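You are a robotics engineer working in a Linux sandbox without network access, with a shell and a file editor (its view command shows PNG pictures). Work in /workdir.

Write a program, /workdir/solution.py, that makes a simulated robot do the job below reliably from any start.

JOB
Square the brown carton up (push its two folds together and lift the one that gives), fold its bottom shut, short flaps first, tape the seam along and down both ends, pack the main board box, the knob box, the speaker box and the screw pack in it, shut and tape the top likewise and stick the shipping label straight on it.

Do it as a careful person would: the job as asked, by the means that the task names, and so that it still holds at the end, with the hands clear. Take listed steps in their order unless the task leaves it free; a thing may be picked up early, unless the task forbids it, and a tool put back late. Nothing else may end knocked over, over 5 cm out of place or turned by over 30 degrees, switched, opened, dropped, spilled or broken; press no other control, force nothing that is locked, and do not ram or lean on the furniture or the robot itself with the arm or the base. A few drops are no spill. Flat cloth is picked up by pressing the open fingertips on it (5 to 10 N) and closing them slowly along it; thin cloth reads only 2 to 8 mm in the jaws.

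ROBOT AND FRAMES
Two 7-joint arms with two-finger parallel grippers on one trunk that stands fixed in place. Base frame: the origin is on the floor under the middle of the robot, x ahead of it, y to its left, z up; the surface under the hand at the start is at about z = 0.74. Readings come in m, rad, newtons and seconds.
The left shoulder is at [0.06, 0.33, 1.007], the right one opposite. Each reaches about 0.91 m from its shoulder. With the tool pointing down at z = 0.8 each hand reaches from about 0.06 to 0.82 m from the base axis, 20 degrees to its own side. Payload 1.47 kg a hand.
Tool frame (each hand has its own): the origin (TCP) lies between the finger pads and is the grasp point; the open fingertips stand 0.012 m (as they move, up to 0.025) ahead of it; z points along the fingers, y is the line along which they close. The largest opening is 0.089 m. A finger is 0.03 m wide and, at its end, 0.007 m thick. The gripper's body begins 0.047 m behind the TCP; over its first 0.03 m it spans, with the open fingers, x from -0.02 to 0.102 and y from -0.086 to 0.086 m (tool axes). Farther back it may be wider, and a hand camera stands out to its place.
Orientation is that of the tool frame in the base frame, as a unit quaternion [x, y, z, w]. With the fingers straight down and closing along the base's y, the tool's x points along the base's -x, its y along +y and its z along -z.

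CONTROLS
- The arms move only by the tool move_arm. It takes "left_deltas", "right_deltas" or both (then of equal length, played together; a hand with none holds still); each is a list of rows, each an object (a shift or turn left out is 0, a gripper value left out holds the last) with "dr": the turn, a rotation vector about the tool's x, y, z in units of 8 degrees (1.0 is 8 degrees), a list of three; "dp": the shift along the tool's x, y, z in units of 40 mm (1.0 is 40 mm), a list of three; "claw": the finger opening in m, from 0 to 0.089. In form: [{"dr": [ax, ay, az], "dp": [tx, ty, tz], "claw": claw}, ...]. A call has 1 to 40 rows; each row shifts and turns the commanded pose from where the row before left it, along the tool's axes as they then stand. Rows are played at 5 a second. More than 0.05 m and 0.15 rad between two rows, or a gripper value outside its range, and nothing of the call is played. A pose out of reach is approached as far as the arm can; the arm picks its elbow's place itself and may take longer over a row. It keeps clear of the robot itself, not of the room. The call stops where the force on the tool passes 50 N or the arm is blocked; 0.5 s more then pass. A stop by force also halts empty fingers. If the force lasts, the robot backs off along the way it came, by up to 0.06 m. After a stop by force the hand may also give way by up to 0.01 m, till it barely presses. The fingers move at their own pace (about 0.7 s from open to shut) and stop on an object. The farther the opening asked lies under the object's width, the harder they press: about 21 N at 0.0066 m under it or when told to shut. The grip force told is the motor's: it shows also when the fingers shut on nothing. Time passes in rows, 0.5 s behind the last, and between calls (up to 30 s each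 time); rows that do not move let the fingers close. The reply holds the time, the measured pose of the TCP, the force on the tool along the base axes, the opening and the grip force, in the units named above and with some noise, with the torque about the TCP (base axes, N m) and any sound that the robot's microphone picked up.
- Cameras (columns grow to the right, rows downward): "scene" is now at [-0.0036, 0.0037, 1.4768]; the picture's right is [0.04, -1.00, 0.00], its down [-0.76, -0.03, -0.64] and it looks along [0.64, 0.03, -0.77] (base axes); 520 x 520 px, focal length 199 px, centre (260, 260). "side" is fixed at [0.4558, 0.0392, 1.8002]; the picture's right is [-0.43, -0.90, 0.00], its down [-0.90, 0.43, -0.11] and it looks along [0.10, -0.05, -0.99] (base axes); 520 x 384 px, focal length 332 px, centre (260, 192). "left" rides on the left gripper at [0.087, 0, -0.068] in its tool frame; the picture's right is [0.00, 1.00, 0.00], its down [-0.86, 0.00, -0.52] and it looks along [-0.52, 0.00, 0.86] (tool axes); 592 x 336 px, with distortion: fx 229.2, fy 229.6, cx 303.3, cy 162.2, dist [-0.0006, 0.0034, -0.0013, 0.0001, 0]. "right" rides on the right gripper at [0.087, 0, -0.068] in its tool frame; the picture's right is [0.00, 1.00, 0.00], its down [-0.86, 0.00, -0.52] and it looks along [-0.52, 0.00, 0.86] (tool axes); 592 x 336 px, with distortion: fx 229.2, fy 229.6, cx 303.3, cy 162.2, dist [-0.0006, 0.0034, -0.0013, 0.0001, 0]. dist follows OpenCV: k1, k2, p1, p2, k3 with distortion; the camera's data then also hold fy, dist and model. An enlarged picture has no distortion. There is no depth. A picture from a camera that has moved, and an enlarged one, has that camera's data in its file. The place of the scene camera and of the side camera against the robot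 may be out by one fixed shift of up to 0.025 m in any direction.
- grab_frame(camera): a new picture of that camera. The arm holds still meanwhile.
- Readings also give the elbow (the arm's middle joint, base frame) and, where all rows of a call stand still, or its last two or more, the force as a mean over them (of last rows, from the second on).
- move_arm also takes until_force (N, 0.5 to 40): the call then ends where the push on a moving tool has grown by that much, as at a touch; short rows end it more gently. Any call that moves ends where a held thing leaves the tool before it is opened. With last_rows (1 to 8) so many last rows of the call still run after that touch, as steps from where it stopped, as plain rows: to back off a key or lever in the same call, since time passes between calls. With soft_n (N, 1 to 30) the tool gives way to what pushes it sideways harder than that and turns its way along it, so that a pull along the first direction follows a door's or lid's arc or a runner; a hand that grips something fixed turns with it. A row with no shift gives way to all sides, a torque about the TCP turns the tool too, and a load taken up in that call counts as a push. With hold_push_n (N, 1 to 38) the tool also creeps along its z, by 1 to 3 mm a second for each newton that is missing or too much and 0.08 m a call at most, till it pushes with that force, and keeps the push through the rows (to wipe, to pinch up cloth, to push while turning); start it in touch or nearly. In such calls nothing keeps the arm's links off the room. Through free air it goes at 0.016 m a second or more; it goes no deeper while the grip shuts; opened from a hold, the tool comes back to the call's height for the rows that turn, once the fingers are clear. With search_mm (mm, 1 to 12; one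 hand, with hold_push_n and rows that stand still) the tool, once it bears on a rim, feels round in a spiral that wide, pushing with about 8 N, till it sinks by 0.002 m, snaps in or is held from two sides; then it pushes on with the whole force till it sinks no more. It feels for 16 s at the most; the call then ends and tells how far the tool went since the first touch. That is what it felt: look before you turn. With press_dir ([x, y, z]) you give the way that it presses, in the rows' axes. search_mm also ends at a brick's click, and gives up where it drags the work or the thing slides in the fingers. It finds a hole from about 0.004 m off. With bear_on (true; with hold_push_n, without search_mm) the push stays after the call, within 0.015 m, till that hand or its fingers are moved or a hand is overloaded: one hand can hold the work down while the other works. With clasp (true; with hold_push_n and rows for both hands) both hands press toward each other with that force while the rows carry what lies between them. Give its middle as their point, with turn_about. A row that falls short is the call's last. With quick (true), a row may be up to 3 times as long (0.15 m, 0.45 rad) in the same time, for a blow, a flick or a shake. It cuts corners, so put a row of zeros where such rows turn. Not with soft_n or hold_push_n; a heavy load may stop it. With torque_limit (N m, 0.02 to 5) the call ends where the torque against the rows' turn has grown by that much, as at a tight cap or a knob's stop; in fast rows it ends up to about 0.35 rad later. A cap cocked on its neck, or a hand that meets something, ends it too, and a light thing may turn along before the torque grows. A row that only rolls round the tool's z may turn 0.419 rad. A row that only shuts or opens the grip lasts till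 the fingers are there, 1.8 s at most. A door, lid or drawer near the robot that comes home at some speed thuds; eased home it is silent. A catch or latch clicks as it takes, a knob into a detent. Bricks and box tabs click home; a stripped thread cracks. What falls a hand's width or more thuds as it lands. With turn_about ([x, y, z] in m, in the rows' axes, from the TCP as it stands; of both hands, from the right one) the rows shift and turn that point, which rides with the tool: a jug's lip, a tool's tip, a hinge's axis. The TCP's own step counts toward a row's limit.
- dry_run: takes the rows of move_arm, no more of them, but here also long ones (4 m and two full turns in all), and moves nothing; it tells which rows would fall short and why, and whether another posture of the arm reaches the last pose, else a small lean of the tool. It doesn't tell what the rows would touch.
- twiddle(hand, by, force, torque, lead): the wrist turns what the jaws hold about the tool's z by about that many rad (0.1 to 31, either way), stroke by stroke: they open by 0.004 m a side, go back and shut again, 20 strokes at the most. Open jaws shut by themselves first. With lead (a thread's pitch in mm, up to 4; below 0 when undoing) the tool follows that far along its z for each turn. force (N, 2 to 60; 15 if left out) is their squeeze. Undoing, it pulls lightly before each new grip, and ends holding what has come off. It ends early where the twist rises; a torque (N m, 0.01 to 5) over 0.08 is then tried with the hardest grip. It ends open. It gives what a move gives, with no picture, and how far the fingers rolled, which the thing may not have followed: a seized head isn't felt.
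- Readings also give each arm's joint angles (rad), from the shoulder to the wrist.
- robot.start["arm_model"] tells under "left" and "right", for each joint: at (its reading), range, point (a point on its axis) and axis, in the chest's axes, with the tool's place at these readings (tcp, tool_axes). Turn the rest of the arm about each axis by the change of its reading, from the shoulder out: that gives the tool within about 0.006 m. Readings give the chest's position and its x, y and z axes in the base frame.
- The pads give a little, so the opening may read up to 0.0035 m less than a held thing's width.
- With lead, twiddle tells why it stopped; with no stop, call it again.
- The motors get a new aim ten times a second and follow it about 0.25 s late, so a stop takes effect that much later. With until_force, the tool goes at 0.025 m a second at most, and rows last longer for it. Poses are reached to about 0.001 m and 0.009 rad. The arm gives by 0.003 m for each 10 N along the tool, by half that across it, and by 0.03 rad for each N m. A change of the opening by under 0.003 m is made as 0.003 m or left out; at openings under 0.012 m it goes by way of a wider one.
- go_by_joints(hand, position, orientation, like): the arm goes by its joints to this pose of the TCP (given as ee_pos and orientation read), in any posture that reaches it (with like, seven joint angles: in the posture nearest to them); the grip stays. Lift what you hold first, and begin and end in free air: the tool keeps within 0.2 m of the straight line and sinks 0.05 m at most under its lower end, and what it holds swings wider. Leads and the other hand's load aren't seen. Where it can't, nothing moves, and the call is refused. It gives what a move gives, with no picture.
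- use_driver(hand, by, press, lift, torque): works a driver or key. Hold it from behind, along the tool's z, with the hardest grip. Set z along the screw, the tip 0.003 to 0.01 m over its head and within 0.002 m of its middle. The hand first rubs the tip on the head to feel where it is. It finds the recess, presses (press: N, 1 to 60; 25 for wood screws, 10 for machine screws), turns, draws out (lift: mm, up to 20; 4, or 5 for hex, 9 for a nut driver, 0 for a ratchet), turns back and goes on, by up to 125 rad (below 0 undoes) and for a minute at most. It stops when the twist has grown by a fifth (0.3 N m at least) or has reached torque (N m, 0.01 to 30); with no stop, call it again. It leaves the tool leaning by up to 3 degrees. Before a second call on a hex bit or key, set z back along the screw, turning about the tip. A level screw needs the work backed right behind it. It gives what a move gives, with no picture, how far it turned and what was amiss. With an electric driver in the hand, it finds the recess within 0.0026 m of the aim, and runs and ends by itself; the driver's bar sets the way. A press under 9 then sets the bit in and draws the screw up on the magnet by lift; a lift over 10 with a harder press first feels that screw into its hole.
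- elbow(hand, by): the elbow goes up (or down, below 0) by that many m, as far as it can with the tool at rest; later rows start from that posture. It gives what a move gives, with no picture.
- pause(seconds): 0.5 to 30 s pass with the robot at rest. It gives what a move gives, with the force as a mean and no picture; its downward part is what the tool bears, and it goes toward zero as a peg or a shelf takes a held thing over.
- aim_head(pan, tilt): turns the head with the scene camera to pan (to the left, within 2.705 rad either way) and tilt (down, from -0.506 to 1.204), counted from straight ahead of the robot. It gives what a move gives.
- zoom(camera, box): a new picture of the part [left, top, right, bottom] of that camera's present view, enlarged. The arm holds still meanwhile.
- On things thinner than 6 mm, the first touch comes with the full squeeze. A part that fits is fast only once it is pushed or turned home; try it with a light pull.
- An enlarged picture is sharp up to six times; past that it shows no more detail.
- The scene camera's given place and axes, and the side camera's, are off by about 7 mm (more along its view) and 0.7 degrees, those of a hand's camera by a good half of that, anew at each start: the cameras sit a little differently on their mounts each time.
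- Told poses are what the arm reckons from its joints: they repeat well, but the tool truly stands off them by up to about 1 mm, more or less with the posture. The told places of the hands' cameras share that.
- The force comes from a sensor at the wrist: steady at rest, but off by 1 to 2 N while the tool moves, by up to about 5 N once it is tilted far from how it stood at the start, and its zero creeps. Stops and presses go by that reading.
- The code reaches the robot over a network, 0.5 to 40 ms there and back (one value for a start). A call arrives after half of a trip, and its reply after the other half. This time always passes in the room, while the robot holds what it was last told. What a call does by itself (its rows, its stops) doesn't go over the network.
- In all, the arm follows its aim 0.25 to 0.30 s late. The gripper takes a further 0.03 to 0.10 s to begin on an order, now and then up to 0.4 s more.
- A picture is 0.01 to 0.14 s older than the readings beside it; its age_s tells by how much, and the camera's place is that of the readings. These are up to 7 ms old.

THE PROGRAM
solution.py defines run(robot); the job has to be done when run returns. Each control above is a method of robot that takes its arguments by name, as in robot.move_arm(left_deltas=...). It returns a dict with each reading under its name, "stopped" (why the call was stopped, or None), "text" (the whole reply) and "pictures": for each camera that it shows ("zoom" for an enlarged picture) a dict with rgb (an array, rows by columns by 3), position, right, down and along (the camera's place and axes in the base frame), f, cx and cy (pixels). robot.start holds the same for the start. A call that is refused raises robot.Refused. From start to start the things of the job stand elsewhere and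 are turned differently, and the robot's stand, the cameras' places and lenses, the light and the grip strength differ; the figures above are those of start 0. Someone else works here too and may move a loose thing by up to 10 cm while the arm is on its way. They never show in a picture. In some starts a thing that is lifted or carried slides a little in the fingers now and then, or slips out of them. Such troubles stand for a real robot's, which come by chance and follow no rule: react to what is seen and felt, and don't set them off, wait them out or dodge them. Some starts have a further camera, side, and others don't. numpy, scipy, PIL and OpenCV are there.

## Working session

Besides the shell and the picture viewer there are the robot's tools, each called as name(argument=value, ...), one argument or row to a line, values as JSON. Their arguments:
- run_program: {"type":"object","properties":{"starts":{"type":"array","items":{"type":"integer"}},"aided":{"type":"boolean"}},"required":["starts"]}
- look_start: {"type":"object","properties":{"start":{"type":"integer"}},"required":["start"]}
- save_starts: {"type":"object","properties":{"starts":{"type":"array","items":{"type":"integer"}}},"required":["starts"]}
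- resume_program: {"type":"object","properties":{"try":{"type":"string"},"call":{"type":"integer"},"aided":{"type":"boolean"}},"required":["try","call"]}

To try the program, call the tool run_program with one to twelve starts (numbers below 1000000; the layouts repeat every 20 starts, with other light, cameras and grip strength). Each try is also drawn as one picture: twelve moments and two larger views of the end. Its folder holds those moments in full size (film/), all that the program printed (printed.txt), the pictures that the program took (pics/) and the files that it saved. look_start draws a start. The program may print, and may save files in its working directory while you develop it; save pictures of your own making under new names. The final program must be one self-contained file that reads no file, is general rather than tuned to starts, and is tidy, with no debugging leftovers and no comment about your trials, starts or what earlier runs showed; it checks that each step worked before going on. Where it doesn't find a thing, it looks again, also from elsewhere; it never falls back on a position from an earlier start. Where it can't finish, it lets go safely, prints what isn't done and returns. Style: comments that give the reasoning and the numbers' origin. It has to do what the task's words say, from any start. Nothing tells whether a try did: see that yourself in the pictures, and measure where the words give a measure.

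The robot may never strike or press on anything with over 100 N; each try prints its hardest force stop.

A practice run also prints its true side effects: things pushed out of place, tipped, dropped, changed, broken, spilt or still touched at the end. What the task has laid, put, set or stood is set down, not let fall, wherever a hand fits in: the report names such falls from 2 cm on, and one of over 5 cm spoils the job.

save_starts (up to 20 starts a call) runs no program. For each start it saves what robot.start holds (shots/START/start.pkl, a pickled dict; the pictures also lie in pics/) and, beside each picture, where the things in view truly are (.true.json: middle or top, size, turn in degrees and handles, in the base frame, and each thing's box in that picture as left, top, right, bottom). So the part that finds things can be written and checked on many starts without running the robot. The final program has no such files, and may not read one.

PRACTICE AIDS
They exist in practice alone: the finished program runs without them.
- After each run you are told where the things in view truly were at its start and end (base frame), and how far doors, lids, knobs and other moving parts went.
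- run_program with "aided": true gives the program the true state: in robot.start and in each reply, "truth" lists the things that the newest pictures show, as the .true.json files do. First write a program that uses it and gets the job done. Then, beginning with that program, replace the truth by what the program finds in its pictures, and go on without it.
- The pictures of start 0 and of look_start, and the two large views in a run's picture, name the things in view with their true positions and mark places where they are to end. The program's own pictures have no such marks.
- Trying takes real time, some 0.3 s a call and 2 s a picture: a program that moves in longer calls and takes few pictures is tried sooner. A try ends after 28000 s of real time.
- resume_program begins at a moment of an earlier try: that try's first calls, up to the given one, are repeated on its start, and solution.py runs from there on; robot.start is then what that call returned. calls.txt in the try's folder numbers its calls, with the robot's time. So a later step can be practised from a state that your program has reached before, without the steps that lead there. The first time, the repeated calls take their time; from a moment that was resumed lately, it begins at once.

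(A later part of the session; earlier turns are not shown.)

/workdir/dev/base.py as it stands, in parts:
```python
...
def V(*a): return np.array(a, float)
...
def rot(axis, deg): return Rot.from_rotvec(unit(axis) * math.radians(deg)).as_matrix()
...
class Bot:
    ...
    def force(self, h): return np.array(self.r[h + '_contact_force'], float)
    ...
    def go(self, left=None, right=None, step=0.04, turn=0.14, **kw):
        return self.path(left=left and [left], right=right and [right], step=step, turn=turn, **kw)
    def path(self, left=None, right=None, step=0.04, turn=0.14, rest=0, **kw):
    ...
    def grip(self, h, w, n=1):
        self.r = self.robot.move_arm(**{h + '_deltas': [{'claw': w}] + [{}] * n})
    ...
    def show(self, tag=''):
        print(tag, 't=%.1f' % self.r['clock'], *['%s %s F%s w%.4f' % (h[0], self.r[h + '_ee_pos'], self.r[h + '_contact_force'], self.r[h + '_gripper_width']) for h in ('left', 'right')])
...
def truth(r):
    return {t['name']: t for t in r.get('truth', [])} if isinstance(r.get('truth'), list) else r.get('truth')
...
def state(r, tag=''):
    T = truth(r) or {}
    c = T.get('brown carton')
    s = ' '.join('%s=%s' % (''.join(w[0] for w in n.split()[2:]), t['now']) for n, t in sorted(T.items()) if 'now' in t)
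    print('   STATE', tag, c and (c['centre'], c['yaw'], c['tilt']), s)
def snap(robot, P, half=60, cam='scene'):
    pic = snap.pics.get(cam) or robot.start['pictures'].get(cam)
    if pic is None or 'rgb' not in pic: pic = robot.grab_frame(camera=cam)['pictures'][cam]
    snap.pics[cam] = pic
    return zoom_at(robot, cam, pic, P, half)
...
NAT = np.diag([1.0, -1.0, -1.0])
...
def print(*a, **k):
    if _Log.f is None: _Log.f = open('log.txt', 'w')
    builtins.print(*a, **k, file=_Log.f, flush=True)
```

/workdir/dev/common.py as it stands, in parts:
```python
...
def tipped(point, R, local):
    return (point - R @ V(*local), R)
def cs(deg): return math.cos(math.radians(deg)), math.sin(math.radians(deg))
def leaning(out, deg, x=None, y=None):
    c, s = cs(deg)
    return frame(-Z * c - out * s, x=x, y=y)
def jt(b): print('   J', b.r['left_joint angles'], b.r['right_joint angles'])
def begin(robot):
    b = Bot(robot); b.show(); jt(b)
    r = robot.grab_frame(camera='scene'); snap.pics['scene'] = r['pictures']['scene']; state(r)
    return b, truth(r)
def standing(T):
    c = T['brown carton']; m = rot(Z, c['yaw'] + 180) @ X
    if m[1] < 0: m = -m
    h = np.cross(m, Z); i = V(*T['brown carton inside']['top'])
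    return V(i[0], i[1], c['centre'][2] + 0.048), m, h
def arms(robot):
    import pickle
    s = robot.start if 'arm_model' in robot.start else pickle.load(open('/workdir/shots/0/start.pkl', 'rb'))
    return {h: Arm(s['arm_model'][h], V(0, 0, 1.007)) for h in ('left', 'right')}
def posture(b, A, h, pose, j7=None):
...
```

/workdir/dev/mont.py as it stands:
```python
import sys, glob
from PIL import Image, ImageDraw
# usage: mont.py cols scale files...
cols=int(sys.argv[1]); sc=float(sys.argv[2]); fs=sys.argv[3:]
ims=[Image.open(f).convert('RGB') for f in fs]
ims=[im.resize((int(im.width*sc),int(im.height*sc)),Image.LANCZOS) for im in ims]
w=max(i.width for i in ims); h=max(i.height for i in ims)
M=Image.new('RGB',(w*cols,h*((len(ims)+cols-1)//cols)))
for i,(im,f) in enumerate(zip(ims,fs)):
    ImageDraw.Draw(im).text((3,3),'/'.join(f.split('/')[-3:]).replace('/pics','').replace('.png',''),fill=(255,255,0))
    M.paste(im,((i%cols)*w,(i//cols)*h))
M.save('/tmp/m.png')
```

```bash
cd /workdir/dev; for f in e3.py e4.py e5.py e6.py e7.py pio.py lay.py last.sh mk.sh; do echo "#### $f"; cat $f; done
```

```text
#### e3.py
TABLE = 0.74
def tipped(point, R, local):
    return (point - R @ V(*local), R)
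def run(robot):
    b = Bot(robot)
    T = truth(robot.start); c = T['brown carton']
    o = V(c['centre'][0], c['centre'][1], 0.74); ex = rot(Z, c['yaw'] + 90) @ X; ey = np.cross(Z, ex)
    b.go(left=(V(0.42, 0.25, 1.05), rot(Z, 90) @ DOWN), right=(V(0.42, -0.25, 1.05), rot(Z, -90) @ DOWN))
    b.go(left=(V(0.42, 0.25, 1.05), NAT), right=(V(0.42, -0.35, 1.05), NAT), claw=0.0)
    def lean(side, deg):
        return frame(-Z * math.cos(math.radians(deg)) - side * ey * math.sin(math.radians(deg)), x=ex)
    cl, cr = (0, 0.007, 0.0243), (0, -0.007, 0.0243)   # the fingertips' edge on the carton's side
    RL, RR = lean(1, 5), lean(-1, 15)
    pl = o + ey * 0.125; pr = o - ey * 0.305
    b.go(left=tipped(pl + Z * 0.1, RL, cl), right=tipped(pr + Z * 0.1, RR, cr))
    b.go(left=tipped(pl + Z * 0.01, RL, cl), right=tipped(pr + Z * 0.012, RR, cr))
    b.go(left=tipped(pl - Z * 0.01, RL, cl), step=0.003, until_force=4); b.show('L touch')
    b.go(right=tipped(pr - Z * 0.01, RR, cr), step=0.003, until_force=4); b.show('R touch')
    zl = (b.cmd['left'][0] + RL @ V(*cl))[2] - TABLE; zr = (b.cmd['right'][0] + RR @ V(*cr))[2] - TABLE
    print(zl, zr)
    mid = o - ey * 0.08 + Z * 0.08
    pl = o + ey * 0.116 + Z * (zl + 0.001)
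    b.go(left=tipped(pl, RL, cl), right=tipped(o - ey * 0.298 + Z * (zr + 0.001), RR, cr), step=0.005); b.show('in')
    snap(robot, mid, 80)
    b.go(right=tipped(o - ey * 0.288 + Z * (zr + 0.001), RR, cr), step=0.002, rest=2); b.show('in')
    H = o - ey * 0.115 + Z * 0.002
    for th in (4, 7, 10, 15, 20, 30, 40, 50, 60, 70, 80, 90):
        a = math.radians(th)
        d = -ey * math.cos(a) + Z * math.sin(a)
        p = H + d * (0.174 - min(0.014, th * 0.0005))
        shift = -ey * 0.06 * (1 - math.cos(a))
        b.go(left=tipped(pl + shift + Z * th * 0.0001, lean(1, 5 + th * 0.4), cl), right=tipped(p + shift, lean(-1, 15 + th * 0.4), cr), step=0.006, rest=2); b.show('th %d' % th)
        r = snap(robot, mid, 80) if th in (10, 30, 60, 90) else b.r
        state(r)
    b.go(right=(b.cmd['right'][0] - ey * 0.03, None), step=0.005, rest=3); b.show(); state(b.r)
    b.go(right=(b.cmd['right'][0] - ey * 0.06, None), step=0.005, rest=3); b.show(); state(snap(robot, mid, 80))
    state(robot.pause(seconds=10))
#### e4.py
TABLE = 0.74
def tipped(point, R, local):
    return (point - R @ V(*local), R)
def run(robot):
    b = Bot(robot); b.show()
    r = robot.grab_frame(camera='scene'); snap.pics['scene'] = r['pictures']['scene']
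    T = truth(r); c = T['brown carton']; state(r)
    o = V(c['centre'][0], c['centre'][1], 0.74); ex = rot(Z, c['yaw'] + 90) @ X; ey = np.cross(Z, ex)
    def lean(side, deg):
        return frame(-Z * math.cos(math.radians(deg)) - side * ey * math.sin(math.radians(deg)), x=ex)
    cl, cr = (0, 0.007, 0.0243), (0, -0.007, 0.0243)
    mid = o + Z * 0.08
    sh = -ey * 0.05
    b.go(left=(b.cmd['left'][0] + sh, None), right=(b.cmd['right'][0] + sh, None), step=0.01)
    o = o + sh
    b.go(left=tipped(o + ey * 0.117 + Z * 0.014, lean(1, 52), cl), step=0.005); b.show()
    H = o - ey * 0.115 + Z * 0.002
    def at(th):
        a = math.radians(th)
        d = -ey * math.cos(a) + Z * math.sin(a)
        return tipped(H + d * 0.16, lean(-1, 50), cr)
    now = 90
    for top in (90, 105, 120):
        b.path(right=[at(t) for t in np.linspace(now, top, 10)], step=0.008, rest=2); b.show('top %d' % top); state(snap(robot, mid, 80))
        for t in (top - 15, top - 30, top - 45, 40, 25):
            b.path(right=[at(t)], step=0.008, rest=2); b.show('back %d' % t); state(b.r)
        state(robot.pause(seconds=5))
        now = 25
    b.path(right=[at(t) for t in np.linspace(now, 120, 10)], step=0.008, rest=2); b.show('top %d' % top); state(robot.pause(seconds=20))
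    b.path(right=[at(t) for t in np.linspace(120, 25, 10)], step=0.008, rest=2);  state(snap(robot, mid, 80))
#### e5.py
TABLE = 0.74
def tipped(point, R, local):
    return (point - R @ V(*local), R)
def cs(deg): return math.cos(math.radians(deg)), math.sin(math.radians(deg))
def run(robot):
    b = Bot(robot); b.show()
    r = robot.grab_frame(camera='scene'); snap.pics['scene'] = r['pictures']['scene']
    T = truth(r); c = T['brown carton']; state(r)
    o = V(c['centre'][0], c['centre'][1], 0.74); ex = rot(Z, c['yaw'] + 90) @ X; m = np.cross(Z, ex)
    c0 = o + Z * 0.093 + m * 0.008
    b.go(left=(b.cmd['left'][0] + m * 0.03 + Z * 0.03, None), right=(b.cmd['right'][0] + Z * 0.1, None))
    b.go(left=(b.cmd['left'][0] + Z * 0.1, None))
    def hand(side, c, m, th, out, beta=50):
        cb, sb = cs(beta)
        R = rot(m, th) @ frame(-Z * cb - side * m * sb, x=side * m)
        return tipped(c + side * m * (0.115 + out), R, (-0.015, 0, 0.021))
    th0 = -50
    def both(c, m, th, out): return dict(left=hand(1, c, m, th, out), right=hand(-1, c, m, th, out))
    b.go(**both(c0 + Z * 0.1, m, th0, 0.04), claw=0.06)
    b.go(**both(c0, m, th0, 0.02)); snap(robot, c0, 80)
    for out in (0.006, 0.003, 0.001, -0.001, -0.003):
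        b.go(**both(c0, m, th0, out), step=0.003, rest=2); b.show('out %g' % out); state(b.r)
        if b.force('left') @ m > 6: break
    c1 = V(0.45, -0.17, TABLE + 0.138); dy = 35
    b.go(**both(c0 + Z * 0.03, m, th0, out), step=0.01, rest=2); b.show('lifted'); state(b.r)
    W = []
    for t in np.linspace(0, 1, 13):
        a = 90 * t; ca, sa = cs(a)
        c = c0 + (c1 - c0) * t; c[2] = TABLE + 0.025 + 0.093 * ca + 0.138 * sa
        W.append(both(c, rot(Z, dy * t) @ m, th0 + a, out))
    for part in (W[:7], W[7:]):
        b.path(left=[w['left'] for w in part], right=[w['right'] for w in part], step=0.01, turn=0.07, rest=2); b.show('turn'); state(snap(robot, c0, 80))
    m = rot(Z, dy) @ m
    for dz in (0.01, 0.004, 0.001, -0.001):
        b.go(**both(c1 + Z * dz, m, th0 + 90, out), step=0.004, rest=2); b.show('dz %g' % dz); state(b.r)
    b.go(**both(c1, m, th0 + 90, 0.03), step=0.004, rest=2); b.show('free'); r = snap(robot, c0, 80); state(r)
    print(r['text'])
    print(r['truth'])
#### e6.py
def run(robot):
    b, T = begin(robot)
    c, m, h = standing(T); print(c, m, h)
    def push(out, half, th, r=0.068, lean=None, gap=0.002):
        ct, st = cs(th)
        d = Z * ct - out * st; n = out * ct + Z * st
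        lean = 40 - min(th, 90) * 0.25 if lean is None else lean
        R = leaning(out, lean, x=out)
        # the fingertips' edge nearest the flap
        e = min([V(-0.015, 0, 0.0243), V(0.015, 0, 0.0243)], key=lambda e: (R @ e) @ n)
        mid = c + out * half + d * r + n * gap
        return (mid - R @ V(0, 0, 0.0243) - n * ((R @ (e - V(0, 0, 0.0243))) @ n), R)
    def sweep(a, z, **k):
        ths = np.linspace(a, z, 8)[1:]
        b.path(left=[push(m, 0.115, t) for t in ths], right=[push(-m, 0.115, t) for t in ths], step=0.01, rest=2)
    b.go(left=(b.cmd['left'][0] + m * 0.03 + Z * 0.05, None), right=(b.cmd['right'][0] - m * 0.03 + Z * 0.05, None), claw=0.0)
    b.go(left=push(m, 0.115, -20), right=push(-m, 0.115, -20)); jt(b)
    sweep(-20, 45); b.show('45'); state(b.r)
    sweep(45, 90); b.show('90'); state(snap(robot, c, 70))
    sweep(90, 0); b.show('0'); state(b.r)
    sweep(0, 120); b.show('120'); state(snap(robot, c, 70))
    sweep(120, 20); b.show('20'); state(b.r); state(robot.pause(seconds=10))
    sweep(20, 120); b.show('120'); state(robot.pause(seconds=10))
    sweep(120, 20); b.show('20'); state(b.r); state(robot.pause(seconds=10))
    sweep(20, 135); b.show('135'); state(robot.pause(seconds=20)); snap(robot, c, 70)
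    sweep(135, 20); b.show('20'); state(b.r); state(robot.pause(seconds=10)); snap(robot, c, 70)
    jt(b)
#### e7.py
def run(robot):
    b, T = begin(robot); A = arms(robot)
    c, m, h = standing(T); print(c, m, h)
    def push(out, half, th, r=0.07, lean=None, gap=0.002, along=0):
        ct, st = cs(th)
        d = Z * ct - out * st; n = out * ct + Z * st
        lean = 25 if lean is None else lean
        R = leaning(out, lean, x=out)
        e = min([V(-0.015, 0, 0.0243), V(0.015, 0, 0.0243)], key=lambda e: (R @ e) @ n)
        mid = c + out * half + d * r + n * gap + along * m
        return (mid - R @ V(0, 0, 0.0243) - n * ((R @ (e - V(0, 0, 0.0243))) @ n), R)
    def sweep(a, z, **k):
        ths = np.linspace(a, z, 8)[1:]
        b.path(left=[push(h, 0.092, t, along=0.0) for t in ths], right=[push(-h, 0.092, t, along=-0.0) for t in ths], step=0.01, rest=2)
    b.go(left=(b.cmd['left'][0] + Z * 0.08 + Y * 0.1, None), right=(b.cmd['right'][0] + Z * 0.08 - Y * 0.08 - X * 0.08, None))
    p, R = push(h, 0.092, -20); posture(b, A, 'left', (p + Z * 0.08, R))
    p, R = push(-h, 0.092, -20); posture(b, A, 'right', (p + Z * 0.08, R))
    b.go(left=push(h, 0.092, -20), right=push(-h, 0.092, -20)); jt(b)
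    sweep(-20, 45); b.show('45'); state(b.r)
    sweep(45, 88); b.show('88'); state(snap(robot, c, 70)); jt(b)
    sweep(88, 92); b.show('92'); state(b.r)
    sweep(92, 95); b.show('95'); state(robot.pause(seconds=10))
    sweep(95, 20); b.show('20'); state(b.r)
    b.go(left=(b.cmd['left'][0] + Z * 0.06, None), right=(b.cmd['right'][0] + Z * 0.06 - Y * 0.15, None))
    R = leaning(m, 25, x=m)
    spot = c + m * 0.075
    posture(b, A, 'left', tipped(spot + Z * 0.12, R, (0.015, 0, 0.022)))
    b.go(left=tipped(spot + Z * 0.06, R, (0.015, 0, 0.022)), claw=0.089)
    state(snap(robot, c, 70))
    for z, w in ((0.04, 0.08), (0.025, 0.065), (0.012, 0.055), (0.006, 0.055), (0.003, 0.055), (0.0, 0.055), (-0.002, 0.055)):
        b.go(left=tipped(spot + Z * z, R, (0.015, 0, 0.022)), claw=w, step=0.005, rest=2); b.show('z %g' % z); state(b.r)
        if b.force('left')[2] > 17: break
    state(snap(robot, c, 70))
    g = V(0.581, -0.57, 0.769); Rg = rot(Z, -13)
    Rh = Rg @ NAT; p = g + Rg @ V(-0.045, -0.022, 0.003)
    posture(b, A, 'right', (p + Z * 0.15, Rh))
    b.go(right=(p + Z * 0.05, Rh), claw=0.05); b.go(right=(p, Rh), step=0.01, rest=2); b.show('at gun')
    robot.grab_frame(camera='right')
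    b.grip('right', 0.0, 3); b.show('gripped')
    robot.grab_frame(camera='right')
    b.go(right=(p + Z * 0.1, Rh), step=0.015, rest=3); b.show('lifted'); print(b.r['right_torque'], b.r['right_gripper_force'])
    r = robot.grab_frame(camera='right'); print(truth(r).get('blue tape gun'))
#### pio.py
exec(open('/workdir/dev/base.py').read()); del print
import json, pickle, glob
from PIL import Image
def loadpic(f):
    f=f.replace('.png',''); p=json.load(open(f+'.json'))
    for k in ('position','right','down','along','dist'):
        if k in p: p[k]=np.array(p[k])
    p['rgb']=np.array(Image.open(f+'.png').convert('RGB')); return p
def plan(pic,o,ex,ey,u0,u1,v0,v1,res):
    us=np.arange(u0,u1,res); vs=np.arange(v1,v0,-res)
    P=o+us[None,:,None]*ex+vs[:,None,None]*ey
    uv=project(pic,P).astype(np.float32)
    return cv2.remap(pic['rgb'],uv[...,0]-0.5,uv[...,1]-0.5,cv2.INTER_CUBIC)
def grid(im,u0,v1,res,step=0.02):
    im=im.copy()
    for k in range(-50,50):
        c=int(round((k*step-u0)/res)); r=int(round((v1-k*step)/res))
        if 0<=c<im.shape[1]:
            im[:,c]=im[:,c]*0.6+V(255,255,0)*0.4; cv2.putText(im,'%d'%round(k*step*1000),(c+2,12),0,0.4,(255,255,255))
        if 0<=r<im.shape[0]:
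            im[r]=im[r]*0.6+V(255,255,0)*0.4; cv2.putText(im,'%d'%round(k*step*1000),(2,r-2),0,0.4,(255,255,255))
    return im
def save(im,f='/tmp/m.png'): Image.fromarray(im).save(f)
#### lay.py
exec(open('/workdir/dev/base.py').read())
import pickle, json, glob
def load(i):
    s=pickle.load(open(f'/workdir/shots/{i}/start.pkl','rb'))
    T={}
    for f in glob.glob(f'/workdir/shots/{i}/pics/*.true.json'):
        for t in json.load(open(f))['things']: T[t['name']]=t
    return s,T
def ortho(pic,z,x0=0.15,x1=1.05,y0=-0.8,y1=0.7,res=0.002):
    xs=np.arange(x1,x0,-res); ys=np.arange(y1,y0,-res)
    P=np.stack([*np.meshgrid(xs,ys,indexing='ij'),np.full((len(xs),len(ys)),z)],-1)
    uv=project(pic,P).astype(np.float32)
    return cv2.remap(pic['rgb'],uv[...,0]-0.5,uv[...,1]-0.5,cv2.INTER_LINEAR)
if __name__=='__main__':
  for i in range(20):
    s,T=load(i)
    c=T.get('brown carton'); ins=T['brown carton inside']
    ex=rot(Z,ins['yaw']+90)@X; ey=np.cross(Z,ex); o=V(*ins['top'])+ex*0.042
    out=[]
    for n,t in T.items():
        if 'carton' in n or 'size' not in t or n=='shipping label' or 'bin' in n: continue
        R=rot(Z,t['yaw']); C=np.array([V(*t['centre'])+R@V(a*t['size'][0]/2,b*t['size'][1]/2,0)-o for a in(-1,1) for b in(-1,1)])
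        u,v=C@ex,C@ey
        out.append('%s x[%.2f %.2f] y[%.3f %.2f]'%(n.split()[0][:5],u.min(),u.max(),v.min(),v.max()))
    print(i,o[:2].round(2),ins['yaw'],' | '.join(out))
#### last.sh
#!/bin/bash
# montage of zoom pictures of the last run: cols scale pattern count
cd /workdir; d=$(ls -d runs/* | tail -1); echo $d
python3 dev/mont.py ${1:-3} ${2:-1} $(ls $d/pics/*.png | grep -v "/000_" | grep "${3:-zoom}" | tail -${4:-12})
cut -c1-260 $d/log.txt | tail -${5:-80}
#### mk.sh
#!/bin/bash
cd /workdir/dev; cat "$@" > /workdir/solution.py
```

View /workdir/start0/pics/000_scene.png

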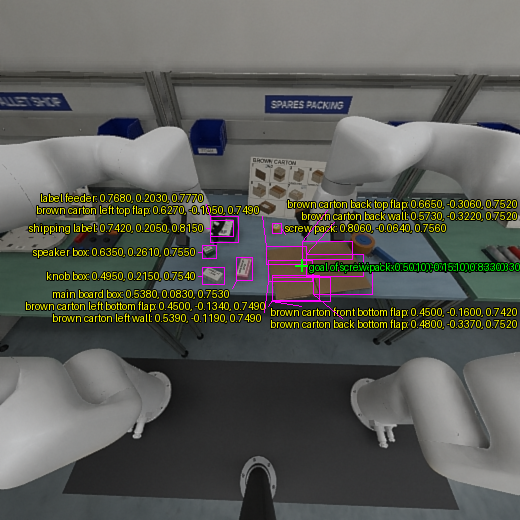

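```bash
cd /workdir; ls runs/012_start10 runs/012_start10/pics runs/011_start10 runs/011_start10/film; cat runs/012_start10/log.txt; tail -5 runs/011_start10/calls.txt; cat runs/011_start10/log.txt; nproc; free -g
```

```text
runs/011_start10:
calls.txt
film
film.png
log.txt
pics
printed.txt
solution.py

runs/011_start10/film:
00_138s.png
01_146s.png
02_155s.png
03_165s.png
04_174s.png
05_180s.png
06_212s.png
07_227s.png
08_242s.png
09_267s.png
10_282s.png
11_282s.png

runs/012_start10:
calls.txt
film
film.png
ik.pkl
log.txt
pics
printed.txt
solution.py

runs/012_start10/pics:
131_zoom.json
131_zoom.png
132_scene.json
132_scene.png
 t=281.6 l [0.3766, -0.0788, 1.0149] F[-0.2, -0.5, -0.3] w0.0000 r [0.5192, -0.2605, 1.0151] F[-0.2, 0.2, -0.4] w0.0000
   J [-0.187, 0.784, 1.754, 1.894, 1.871, -1.086, 0.984] [-0.126, 0.269, 0.047, 1.604, 0.428, 1.696, 0.794]
   STATE  ([0.372, -0.225, 0.879], -52.0, 90) bbf=0.1 bw=91.1 fbf=0.0 lbf=78.0 ltf=-0.0 lw=88.9 rbf=78.9 rtf=0.0 rw=88.9
[ 0.445 -0.169  0.927] [-0.6157  0.788   0.    ] [ 0.788   0.6157 -0.    ]
   posture left [ 0.4243  0.9836  0.5862  0.3324 -0.0633  1.9639  1.4572] 0.037667024548267716
92 266.7 s pause
93 266.7 s zoom
94 271.1 s move_arm
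95 281.6 s pause
96 281.6 s zoom
 t=179.5 l [0.3485, -0.0332, 0.8794] F[-0.2, -0.4, -0.5] w0.0596 r [0.5518, -0.3056, 0.8785] F[-0.2, 0.0, -0.1] w0.0596
   J [-0.721, 1.7, 1.747, 2.637, 1.079, -0.859, 1.499] [-0.185, 1.311, 0.269, 0.422, 0.199, 2.393, 1.365]
   STATE  ([0.375, -0.227, 0.879], -52.0, 90) bbf=0.1 btf=0.7 bw=91.3 lbf=0.0 ltf=0.0 lw=88.7 rbf=-0.0 rtf=0.0 rw=88.7
[ 0.448 -0.17   0.927] [-0.6157  0.788   0.    ] [ 0.788   0.6157 -0.    ]
   !! ['right hand out of reach, approached as far as the arm can: row 1 (row 1: the arm is stretched; short by 0.03 m and 0.0 rad)']
   J [-0.365, 1.08, 2.033, 2.379, 1.463, -1.26, 1.351] [-0.251, 0.543, 0.068, 1.29, 0.483, 1.908, 0.745]
45 t=186.5 l [0.3959, -0.1046, 1.0022] F[-2.1, 2.4, 0.9] w0.0000 r [0.4999, -0.2364, 1.0021] F[2.3, -2.6, 0.9] w0.0000
   STATE  ([0.374, -0.225, 0.879], -52.0, 90) bbf=0.1 bw=90.8 fbf=0.0 lbf=43.7 ltf=0.0 lw=89.2 rbf=41.6 rtf=0.0 rw=89.2
90 t=188.9 l [0.4143, -0.1276, 0.9586] F[-0.3, -0.3, 3.9] w0.0000 r [0.4813, -0.2118, 0.9595] F[0.8, 0.1, 3.6] w0.0000
   STATE  ([0.374, -0.224, 0.879], -52.0, 90) bbf=0.1 bw=90.7 fbf=0.0 lbf=84.2 ltf=0.0 lw=89.3 rbf=82.7 rtf=0.0 rw=89.3
0 t=192.7 l [0.3591, -0.057, 1.0139] F[-0.1, -0.4, -0.3] w0.0000 r [0.5359, -0.2831, 1.0134] F[-0.2, 0.0, 0.1] w0.0000
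   STATE  ([0.374, -0.224, 0.879], -52.0, 90) bbf=0.1 bw=90.7 fbf=0.0 lbf=42.3 ltf=0.0 lw=89.3 rbf=41.7 rtf=0.0 rw=89.3
120 t=197.2 l [0.4126, -0.1254, 0.9298] F[-0.3, -0.2, 3.9] w0.0000 r [0.483, -0.214, 0.9293] F[0.6, 0.0, 3.9] w0.0000
   STATE  ([0.374, -0.225, 0.879], -52.0, 90) bbf=0.1 bw=90.8 fbf=0.0 lbf=112.9 ltf=0.0 lw=89.2 rbf=114.3 rtf=0.0 rw=89.2
20 t=201.6 l [0.3766, -0.0791, 1.0145] F[-0.2, -0.3, -0.1] w0.0000 r [0.5193, -0.2608, 1.0145] F[-0.2, -0.1, -0.2] w0.0000
   STATE  ([0.374, -0.225, 0.879], -52.0, 90) bbf=0.1 bw=90.8 fbf=0.0 lbf=58.7 ltf=0.0 lw=89.2 rbf=59.3 rtf=0.0 rw=89.2
   STATE  ([0.374, -0.225, 0.879], -52.0, 90) bbf=0.1 bw=90.8 fbf=0.0 lbf=58.7 ltf=0.0 lw=89.2 rbf=59.3 rtf=0.0 rw=89.2
120 t=216.4 l [0.4126, -0.1252, 0.9289] F[-0.9, -1.0, 3.5] w0.0000 r [0.4832, -0.2145, 0.9295] F[0.3, -0.1, 3.5] w0.0000
   STATE  ([0.373, -0.225, 0.879], -52.0, 90) bbf=0.1 bw=90.9 fbf=0.0 lbf=113.8 ltf=0.0 lw=89.1 rbf=114.5 rtf=0.0 rw=89.1
20 t=231.3 l [0.3771, -0.0793, 1.0153] F[-0.1, -0.4, -0.1] w0.0000 r [0.5192, -0.2614, 1.0148] F[-0.2, -0.2, -0.4] w0.0000
   STATE  ([0.373, -0.225, 0.879], -52.0, 90) bbf=0.1 bw=91.0 fbf=0.0 lbf=68.4 ltf=-0.0 lw=89.0 rbf=68.8 rtf=0.0 rw=89.0
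   STATE  ([0.373, -0.225, 0.879], -52.0, 90) bbf=0.1 bw=91.0 fbf=0.0 lbf=68.4 ltf=-0.0 lw=89.0 rbf=68.8 rtf=0.0 rw=89.0
135 t=246.2 l [0.4091, -0.1209, 0.9143] F[0.8, -2.0, 2.3] w0.0000 r [0.4861, -0.2184, 0.9144] F[-0.3, 1.0, 2.7] w0.0000
   STATE  ([0.373, -0.225, 0.879], -52.0, 90) bbf=0.1 bw=91.1 fbf=0.0 lbf=128.7 ltf=-0.0 lw=88.9 rbf=129.8 rtf=0.0 rw=88.9
20 t=271.1 l [0.3767, -0.079, 1.0152] F[-0.2, -0.6, -0.3] w0.0000 r [0.5193, -0.2606, 1.015] F[-0.1, 0.0, -0.4] w0.0000
   STATE  ([0.372, -0.225, 0.879], -52.0, 90) bbf=0.1 bw=91.1 fbf=0.0 lbf=78.0 ltf=-0.0 lw=88.9 rbf=78.9 rtf=0.0 rw=88.9
   STATE  ([0.372, -0.225, 0.879], -52.0, 90) bbf=0.1 bw=91.1 fbf=0.0 lbf=78.0 ltf=-0.0 lw=88.9 rbf=78.9 rtf=0.0 rw=88.9
   J [-0.187, 0.784, 1.756, 1.894, 1.871, -1.086, 0.986] [-0.126, 0.269, 0.047, 1.604, 0.428, 1.696, 0.794]
2
               total        used        free      shared  buff/cache   available
Mem:               3           0           3           0           0           3
Swap:              0           0           0
```

View /workdir/runs/011_start10/film.png

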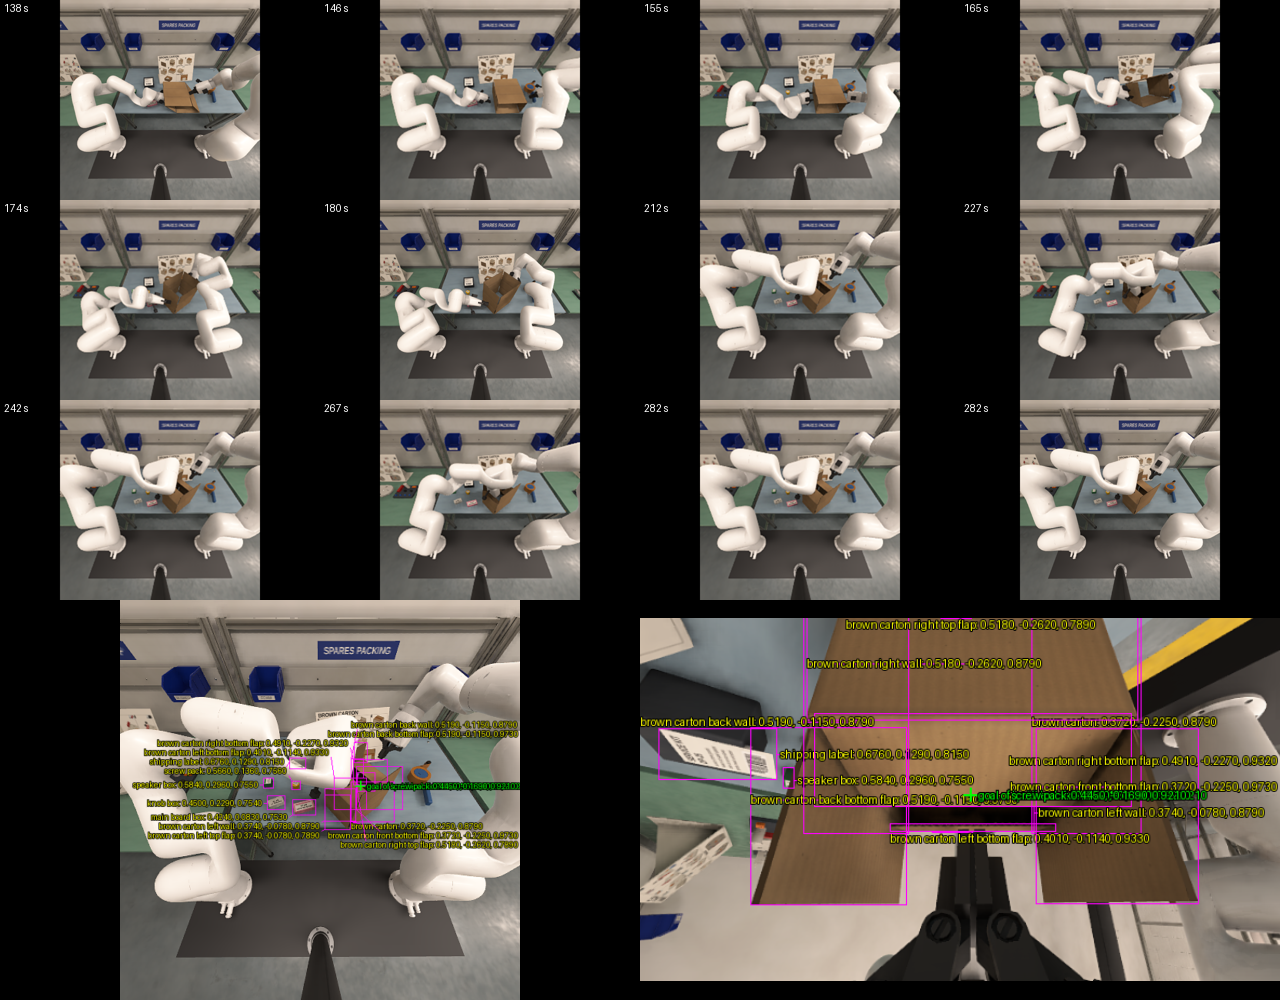

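```bash
cd /workdir; ls runs/00[2-7]*/pics | head -120; cat runs/011_start10/printed.txt | head
```

```text
runs/002_start0/pics:
000_left.json
000_left.png
000_right.json
000_right.png
000_scene.json
000_scene.png
000_side.json
000_side.png
002_zoom.json
002_zoom.png
005_right.json
005_right.png
006_zoom.json
006_zoom.png
008_right.json
008_right.png
009_zoom.json
009_zoom.png
010_zoom.json
010_zoom.png

runs/003_start15/pics:
000_left.json
000_left.png
000_right.json
000_right.png
000_scene.json
000_scene.png
000_side.json
000_side.png
002_scene.json
002_scene.png
004_right.json
004_right.png
009_right.json
009_right.png
010_zoom.json
010_zoom.png
014_right.json
014_right.png
015_zoom.json
015_zoom.png
020_right.json
020_right.png
021_zoom.json
021_zoom.png
025_right.json
025_right.png
026_zoom.json
026_zoom.png
031_right.json
031_right.png
032_zoom.json
032_zoom.png

runs/004_start15/pics:
000_left.json
000_left.png
000_right.json
000_right.png
000_scene.json
000_scene.png
000_side.json
000_side.png
010_right.json
010_right.png
014_right.json
014_right.png
015_zoom.json
015_zoom.png
020_right.json
020_right.png
021_zoom.json
021_zoom.png
026_right.json
026_right.png
027_zoom.json
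027_zoom.png
031_right.json
031_right.png
032_zoom.json
032_zoom.png
037_right.json
037_right.png
038_zoom.json
038_zoom.png

runs/005_start10/pics:
000_left.json
000_left.png
000_right.json
000_right.png
000_scene.json
000_scene.png
000_side.json
000_side.png
005_zoom.json
005_zoom.png
008_zoom.json
008_zoom.png
011_zoom.json
011_zoom.png
014_zoom.json
014_zoom.png

runs/006_start10/pics:
000_left.json
000_left.png
000_right.json
000_right.png
000_scene.json
000_scene.png
000_side.json
000_side.png
009_zoom.json
009_zoom.png
015_zoom.json
015_zoom.png
020_zoom.json
```

```bash
cd /workdir; python3 dev/mont.py 3 1 runs/002_start0/pics/00[69]_zoom.png runs/002_start0/pics/010_zoom.png runs/004_start15/pics/0*_zoom.png
```

```text
(no output)
```

View /tmp/m.png

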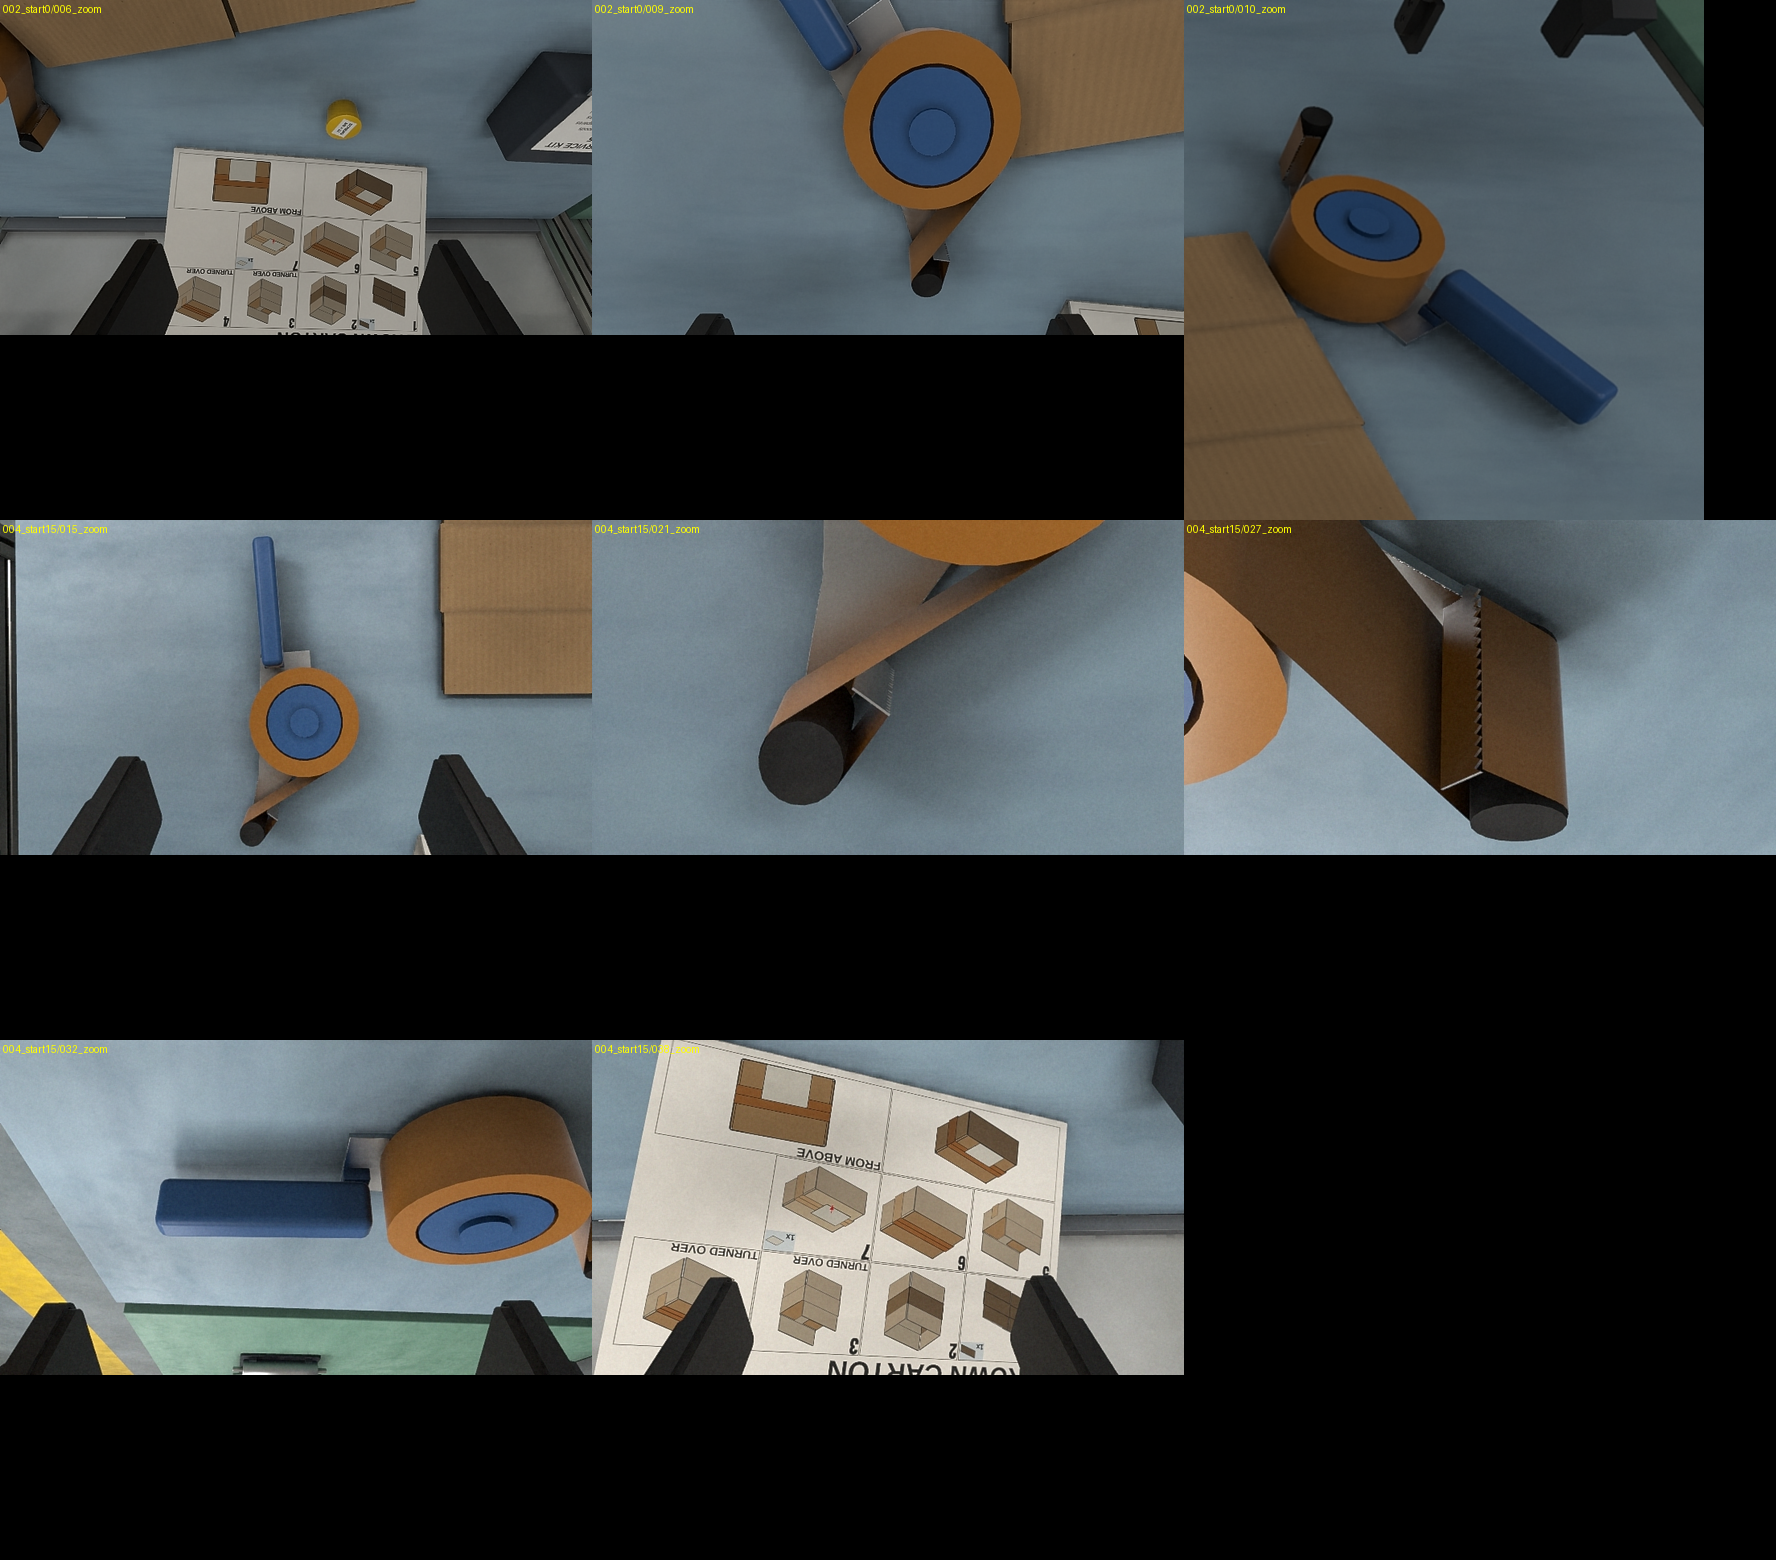

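```bash
cd /workdir/dev; cat > e8.py <<'EOF'
def run(robot):
    b, T = begin(robot); A = arms(robot)
    c, m, h = standing(T); print(c, m, h)
    RL = leaning(m, 35, x=h); RR = leaning(-h, 30, x=-m)
    corners = np.array([(a * 0.015, e * 0.007, 0.0243) for a in (-1, 1) for e in (-1, 1)])
    def push(out, half, th, R, r=0.07, gap=0.002, along=0.03):
        ct, st = cs(th)
        d = Z * ct - out * st; n = out * ct + Z * st
        mid = c + out * half + d * r + n * gap + along * m
        return (mid - R @ V(0, 0, 0.0243) - n * ((corners - V(0, 0, 0.0243)) @ R.T @ n).min(), R)
    def sweep(a, z, **k):
        ths = np.linspace(a, z, 8)[1:]
        b.path(left=[push(h, 0.092, t, RL) for t in ths], right=[push(-h, 0.092, t, RR) for t in ths], step=0.01, rest=2)
    b.go(left=(b.cmd['left'][0] + Z * 0.08 + Y * 0.1, None), right=(b.cmd['right'][0] + Z * 0.08 - Y * 0.08 - X * 0.08, None))
    p, R = push(h, 0.092, -20, RL); posture(b, A, 'left', (p + Z * 0.06, R))
    p, R = push(-h, 0.092, -20, RR); posture(b, A, 'right', (p + Z * 0.06, R))
    b.go(left=push(h, 0.092, -20, RL), right=push(-h, 0.092, -20, RR)); jt(b)
    sweep(-20, 45); b.show('45'); state(b.r)
    sweep(45, 88); b.show('88'); state(snap(robot, c, 70)); jt(b)
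    sweep(88, 92); b.show('92'); state(b.r)
    sweep(92, 95); b.show('95'); state(robot.pause(seconds=10))
    sweep(95, 20); b.show('20'); state(b.r)
    b.go(left=(b.cmd['left'][0] + Z * 0.06, None), right=(b.cmd['right'][0] + Z * 0.06 - Y * 0.15, None))
    R = leaning(m, 35, x=-m)
    spot = c + m * 0.075
    loc = (-0.015, 0, 0.022)
    b.go(left=tipped(spot + Z * 0.12, R, loc))
    b.go(left=tipped(spot + Z * 0.06, R, loc), claw=0.089)
    state(snap(robot, c, 70))
    for z, w in ((0.04, 0.08), (0.025, 0.065), (0.012, 0.055), (0.006, 0.055), (0.003, 0.055), (0.0, 0.055), (-0.002, 0.055)):
        b.go(left=tipped(spot + Z * z, R, loc), claw=w, step=0.005, rest=2); b.show('z %g' % z); state(b.r)
        if b.force('left')[2] > 17: break
    state(snap(robot, c, 70))
    g = V(0.581, -0.57, 0.769); Rg = rot(Z, -13)
    Rh = Rg @ NAT; p = g + Rg @ V(-0.045, -0.022, 0.003)
    posture(b, A, 'right', (p + Z * 0.15, Rh))
    b.go(right=(p + Z * 0.05, Rh), claw=0.05); b.go(right=(p, Rh), step=0.01, rest=2); b.show('at gun')
    robot.grab_frame(camera='right')
    b.grip('right', 0.0, 3); b.show('gripped')
    robot.grab_frame(camera='right')
    b.go(right=(p + Z * 0.1, Rh), step=0.015, rest=3); b.show('lifted'); print(b.r['right_torque'], b.r['right_gripper_force'])
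    r = robot.grab_frame(camera='right'); print(truth(r).get('blue tape gun'))
EOF
./mk.sh base.py kin.py common.py e8.py
```

```text
(no output)
```

resume_program(
  try="011_start10",
  call=96,
  aided=true,
)

```text
start 10: the program ran to its end; ended at 336 s after 32 calls; force stops 5, the hardest at 62 N; side effects: sk carton left bottom is still touched; sk gun is still touched; picture: runs/013_start10/film.png
truly, at the start (base frame, m): brown carton middle [0.445, -0.116, 0.742], turned -88.0 degrees; main board box middle [0.423, 0.09, 0.753], turned 17.0 degrees; brown carton inside top [0.403, -0.117, 0.833], turned -88.0 degrees; knob box middle [0.45, 0.229, 0.754], turned 26.0 degrees; speaker box middle [0.584, 0.296, 0.755], turned 97.0 degrees; screw pack middle [0.566, 0.136, 0.756], turned -119.0 degrees; shipping label middle [0.676, 0.129, 0.815], turned -84.0 degrees; brown carton left wall middle [0.444, -0.091, 0.749], turned to 2.0 degrees (shut 90.0, open 0.0); brown carton left bottom flap middle [0.354, -0.094, 0.749], turned to 0.0 degrees (shut 90.0, open 0.0); brown carton front bottom flap middle [0.351, -0.119, 0.742], turned to 0.0 degrees (shut 90.0, open 0.0); brown carton left top flap middle [0.534, -0.087, 0.749], turned to 0.0 degrees (shut 90.0, open 0.0); brown carton front top flap middle [0.539, -0.112, 0.742], turned to 0.0 degrees (shut 90.0, open 0.0); brown carton back wall middle [0.452, -0.295, 0.752], turned to 178.0 degrees (shut 90.0, open 0.0); brown carton back bottom flap middle [0.358, -0.299, 0.752], turned to 0.0 degrees (shut 90.0, open 0.0); brown carton back top flap middle [0.546, -0.292, 0.752], turned to 0.0 degrees (shut 90.0, open 0.0); label feeder middle [0.702, 0.131, 0.777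], turned -84.0 degrees
truly, at the end (base frame, m): brown carton middle [0.408, -0.231, 0.879], turned -39.0 degrees; main board box middle [0.424, 0.083, 0.753], turned 17.0 degrees; brown carton inside top [0.466, -0.159, 0.921], turned -39.0 degrees; knob box middle [0.45, 0.229, 0.754], turned 26.0 degrees; speaker box middle [0.584, 0.296, 0.755], turned 97.0 degrees; screw pack middle [0.566, 0.136, 0.756], turned -119.0 degrees; shipping label middle [0.676, 0.129, 0.815], turned -84.0 degrees; brown carton left bottom flap middle [0.411, -0.115, 0.922], turned to 92.0 degrees (shut 90.0, open 0.0); blue tape gun middle [0.581, -0.575, 0.867], turned -13.0 degrees; brown carton left wall middle [0.375, -0.086, 0.879], turned to 89.6 degrees (shut 90.0, open 0.0); brown carton front bottom flap middle [0.409, -0.23, 0.973], turned to 1.3 degrees (shut 90.0, open 0.0); brown carton back bottom flap middle [0.524, -0.089, 0.973], turned to 1.3 degrees (shut 90.0, open 0.0); brown carton back wall middle [0.524, -0.088, 0.879], turned to 90.4 degrees (shut 90.0, open 0.0); brown carton right bottom flap middle [0.522, -0.205, 0.932], turned to 78.5 degrees (shut 90.0, open 0.0); brown carton left top flap middle [0.375, -0.086, 0.789], turned to -0.0 degrees (shut 90.0, open 0.0); brown carton front top flap middle [0.408, -0.231, 0.785], turned to 0.1 degrees (shut 90.0, open 0.0)
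truly, parts that move: brown carton left wall turns from 90 (shut) to 0 (open) degrees: 2 at the start, 2 to 90 on the way, 89.6 at the end; brown carton left bottom flap turns from 90 (shut) to 0 (open) degrees: 0 at the start, 0 to 92.1 on the way, 92 at the end; brown carton front bottom flap turns from 90 (shut) to 0 (open) degrees: 0 at the start, 0 to 13.1 on the way, 1.3 at the end; brown carton left top flap turns from 90 (shut) to 0 (open) degrees: 0 at the start, 0 to 0 on the way, -0 at the end; brown carton front top flap turns from 90 (shut) to 0 (open) degrees: 0 at the start, -1.4 to 0.7 on the way, 0.1 at the end; brown carton back wall turns from 90 (shut) to 0 (open) degrees: 178 at the start, 90 to 178 on the way, 90.4 at the end; brown carton back bottom flap turns from 90 (shut) to 0 (open) degrees: 0 at the start, 0 to 12.5 on the way, 1.3 at the end; brown carton back top flap turns from 90 (shut) to 0 (open) degrees: 0 at the start, 0 to 4 on the way, 1.1 at the end
```

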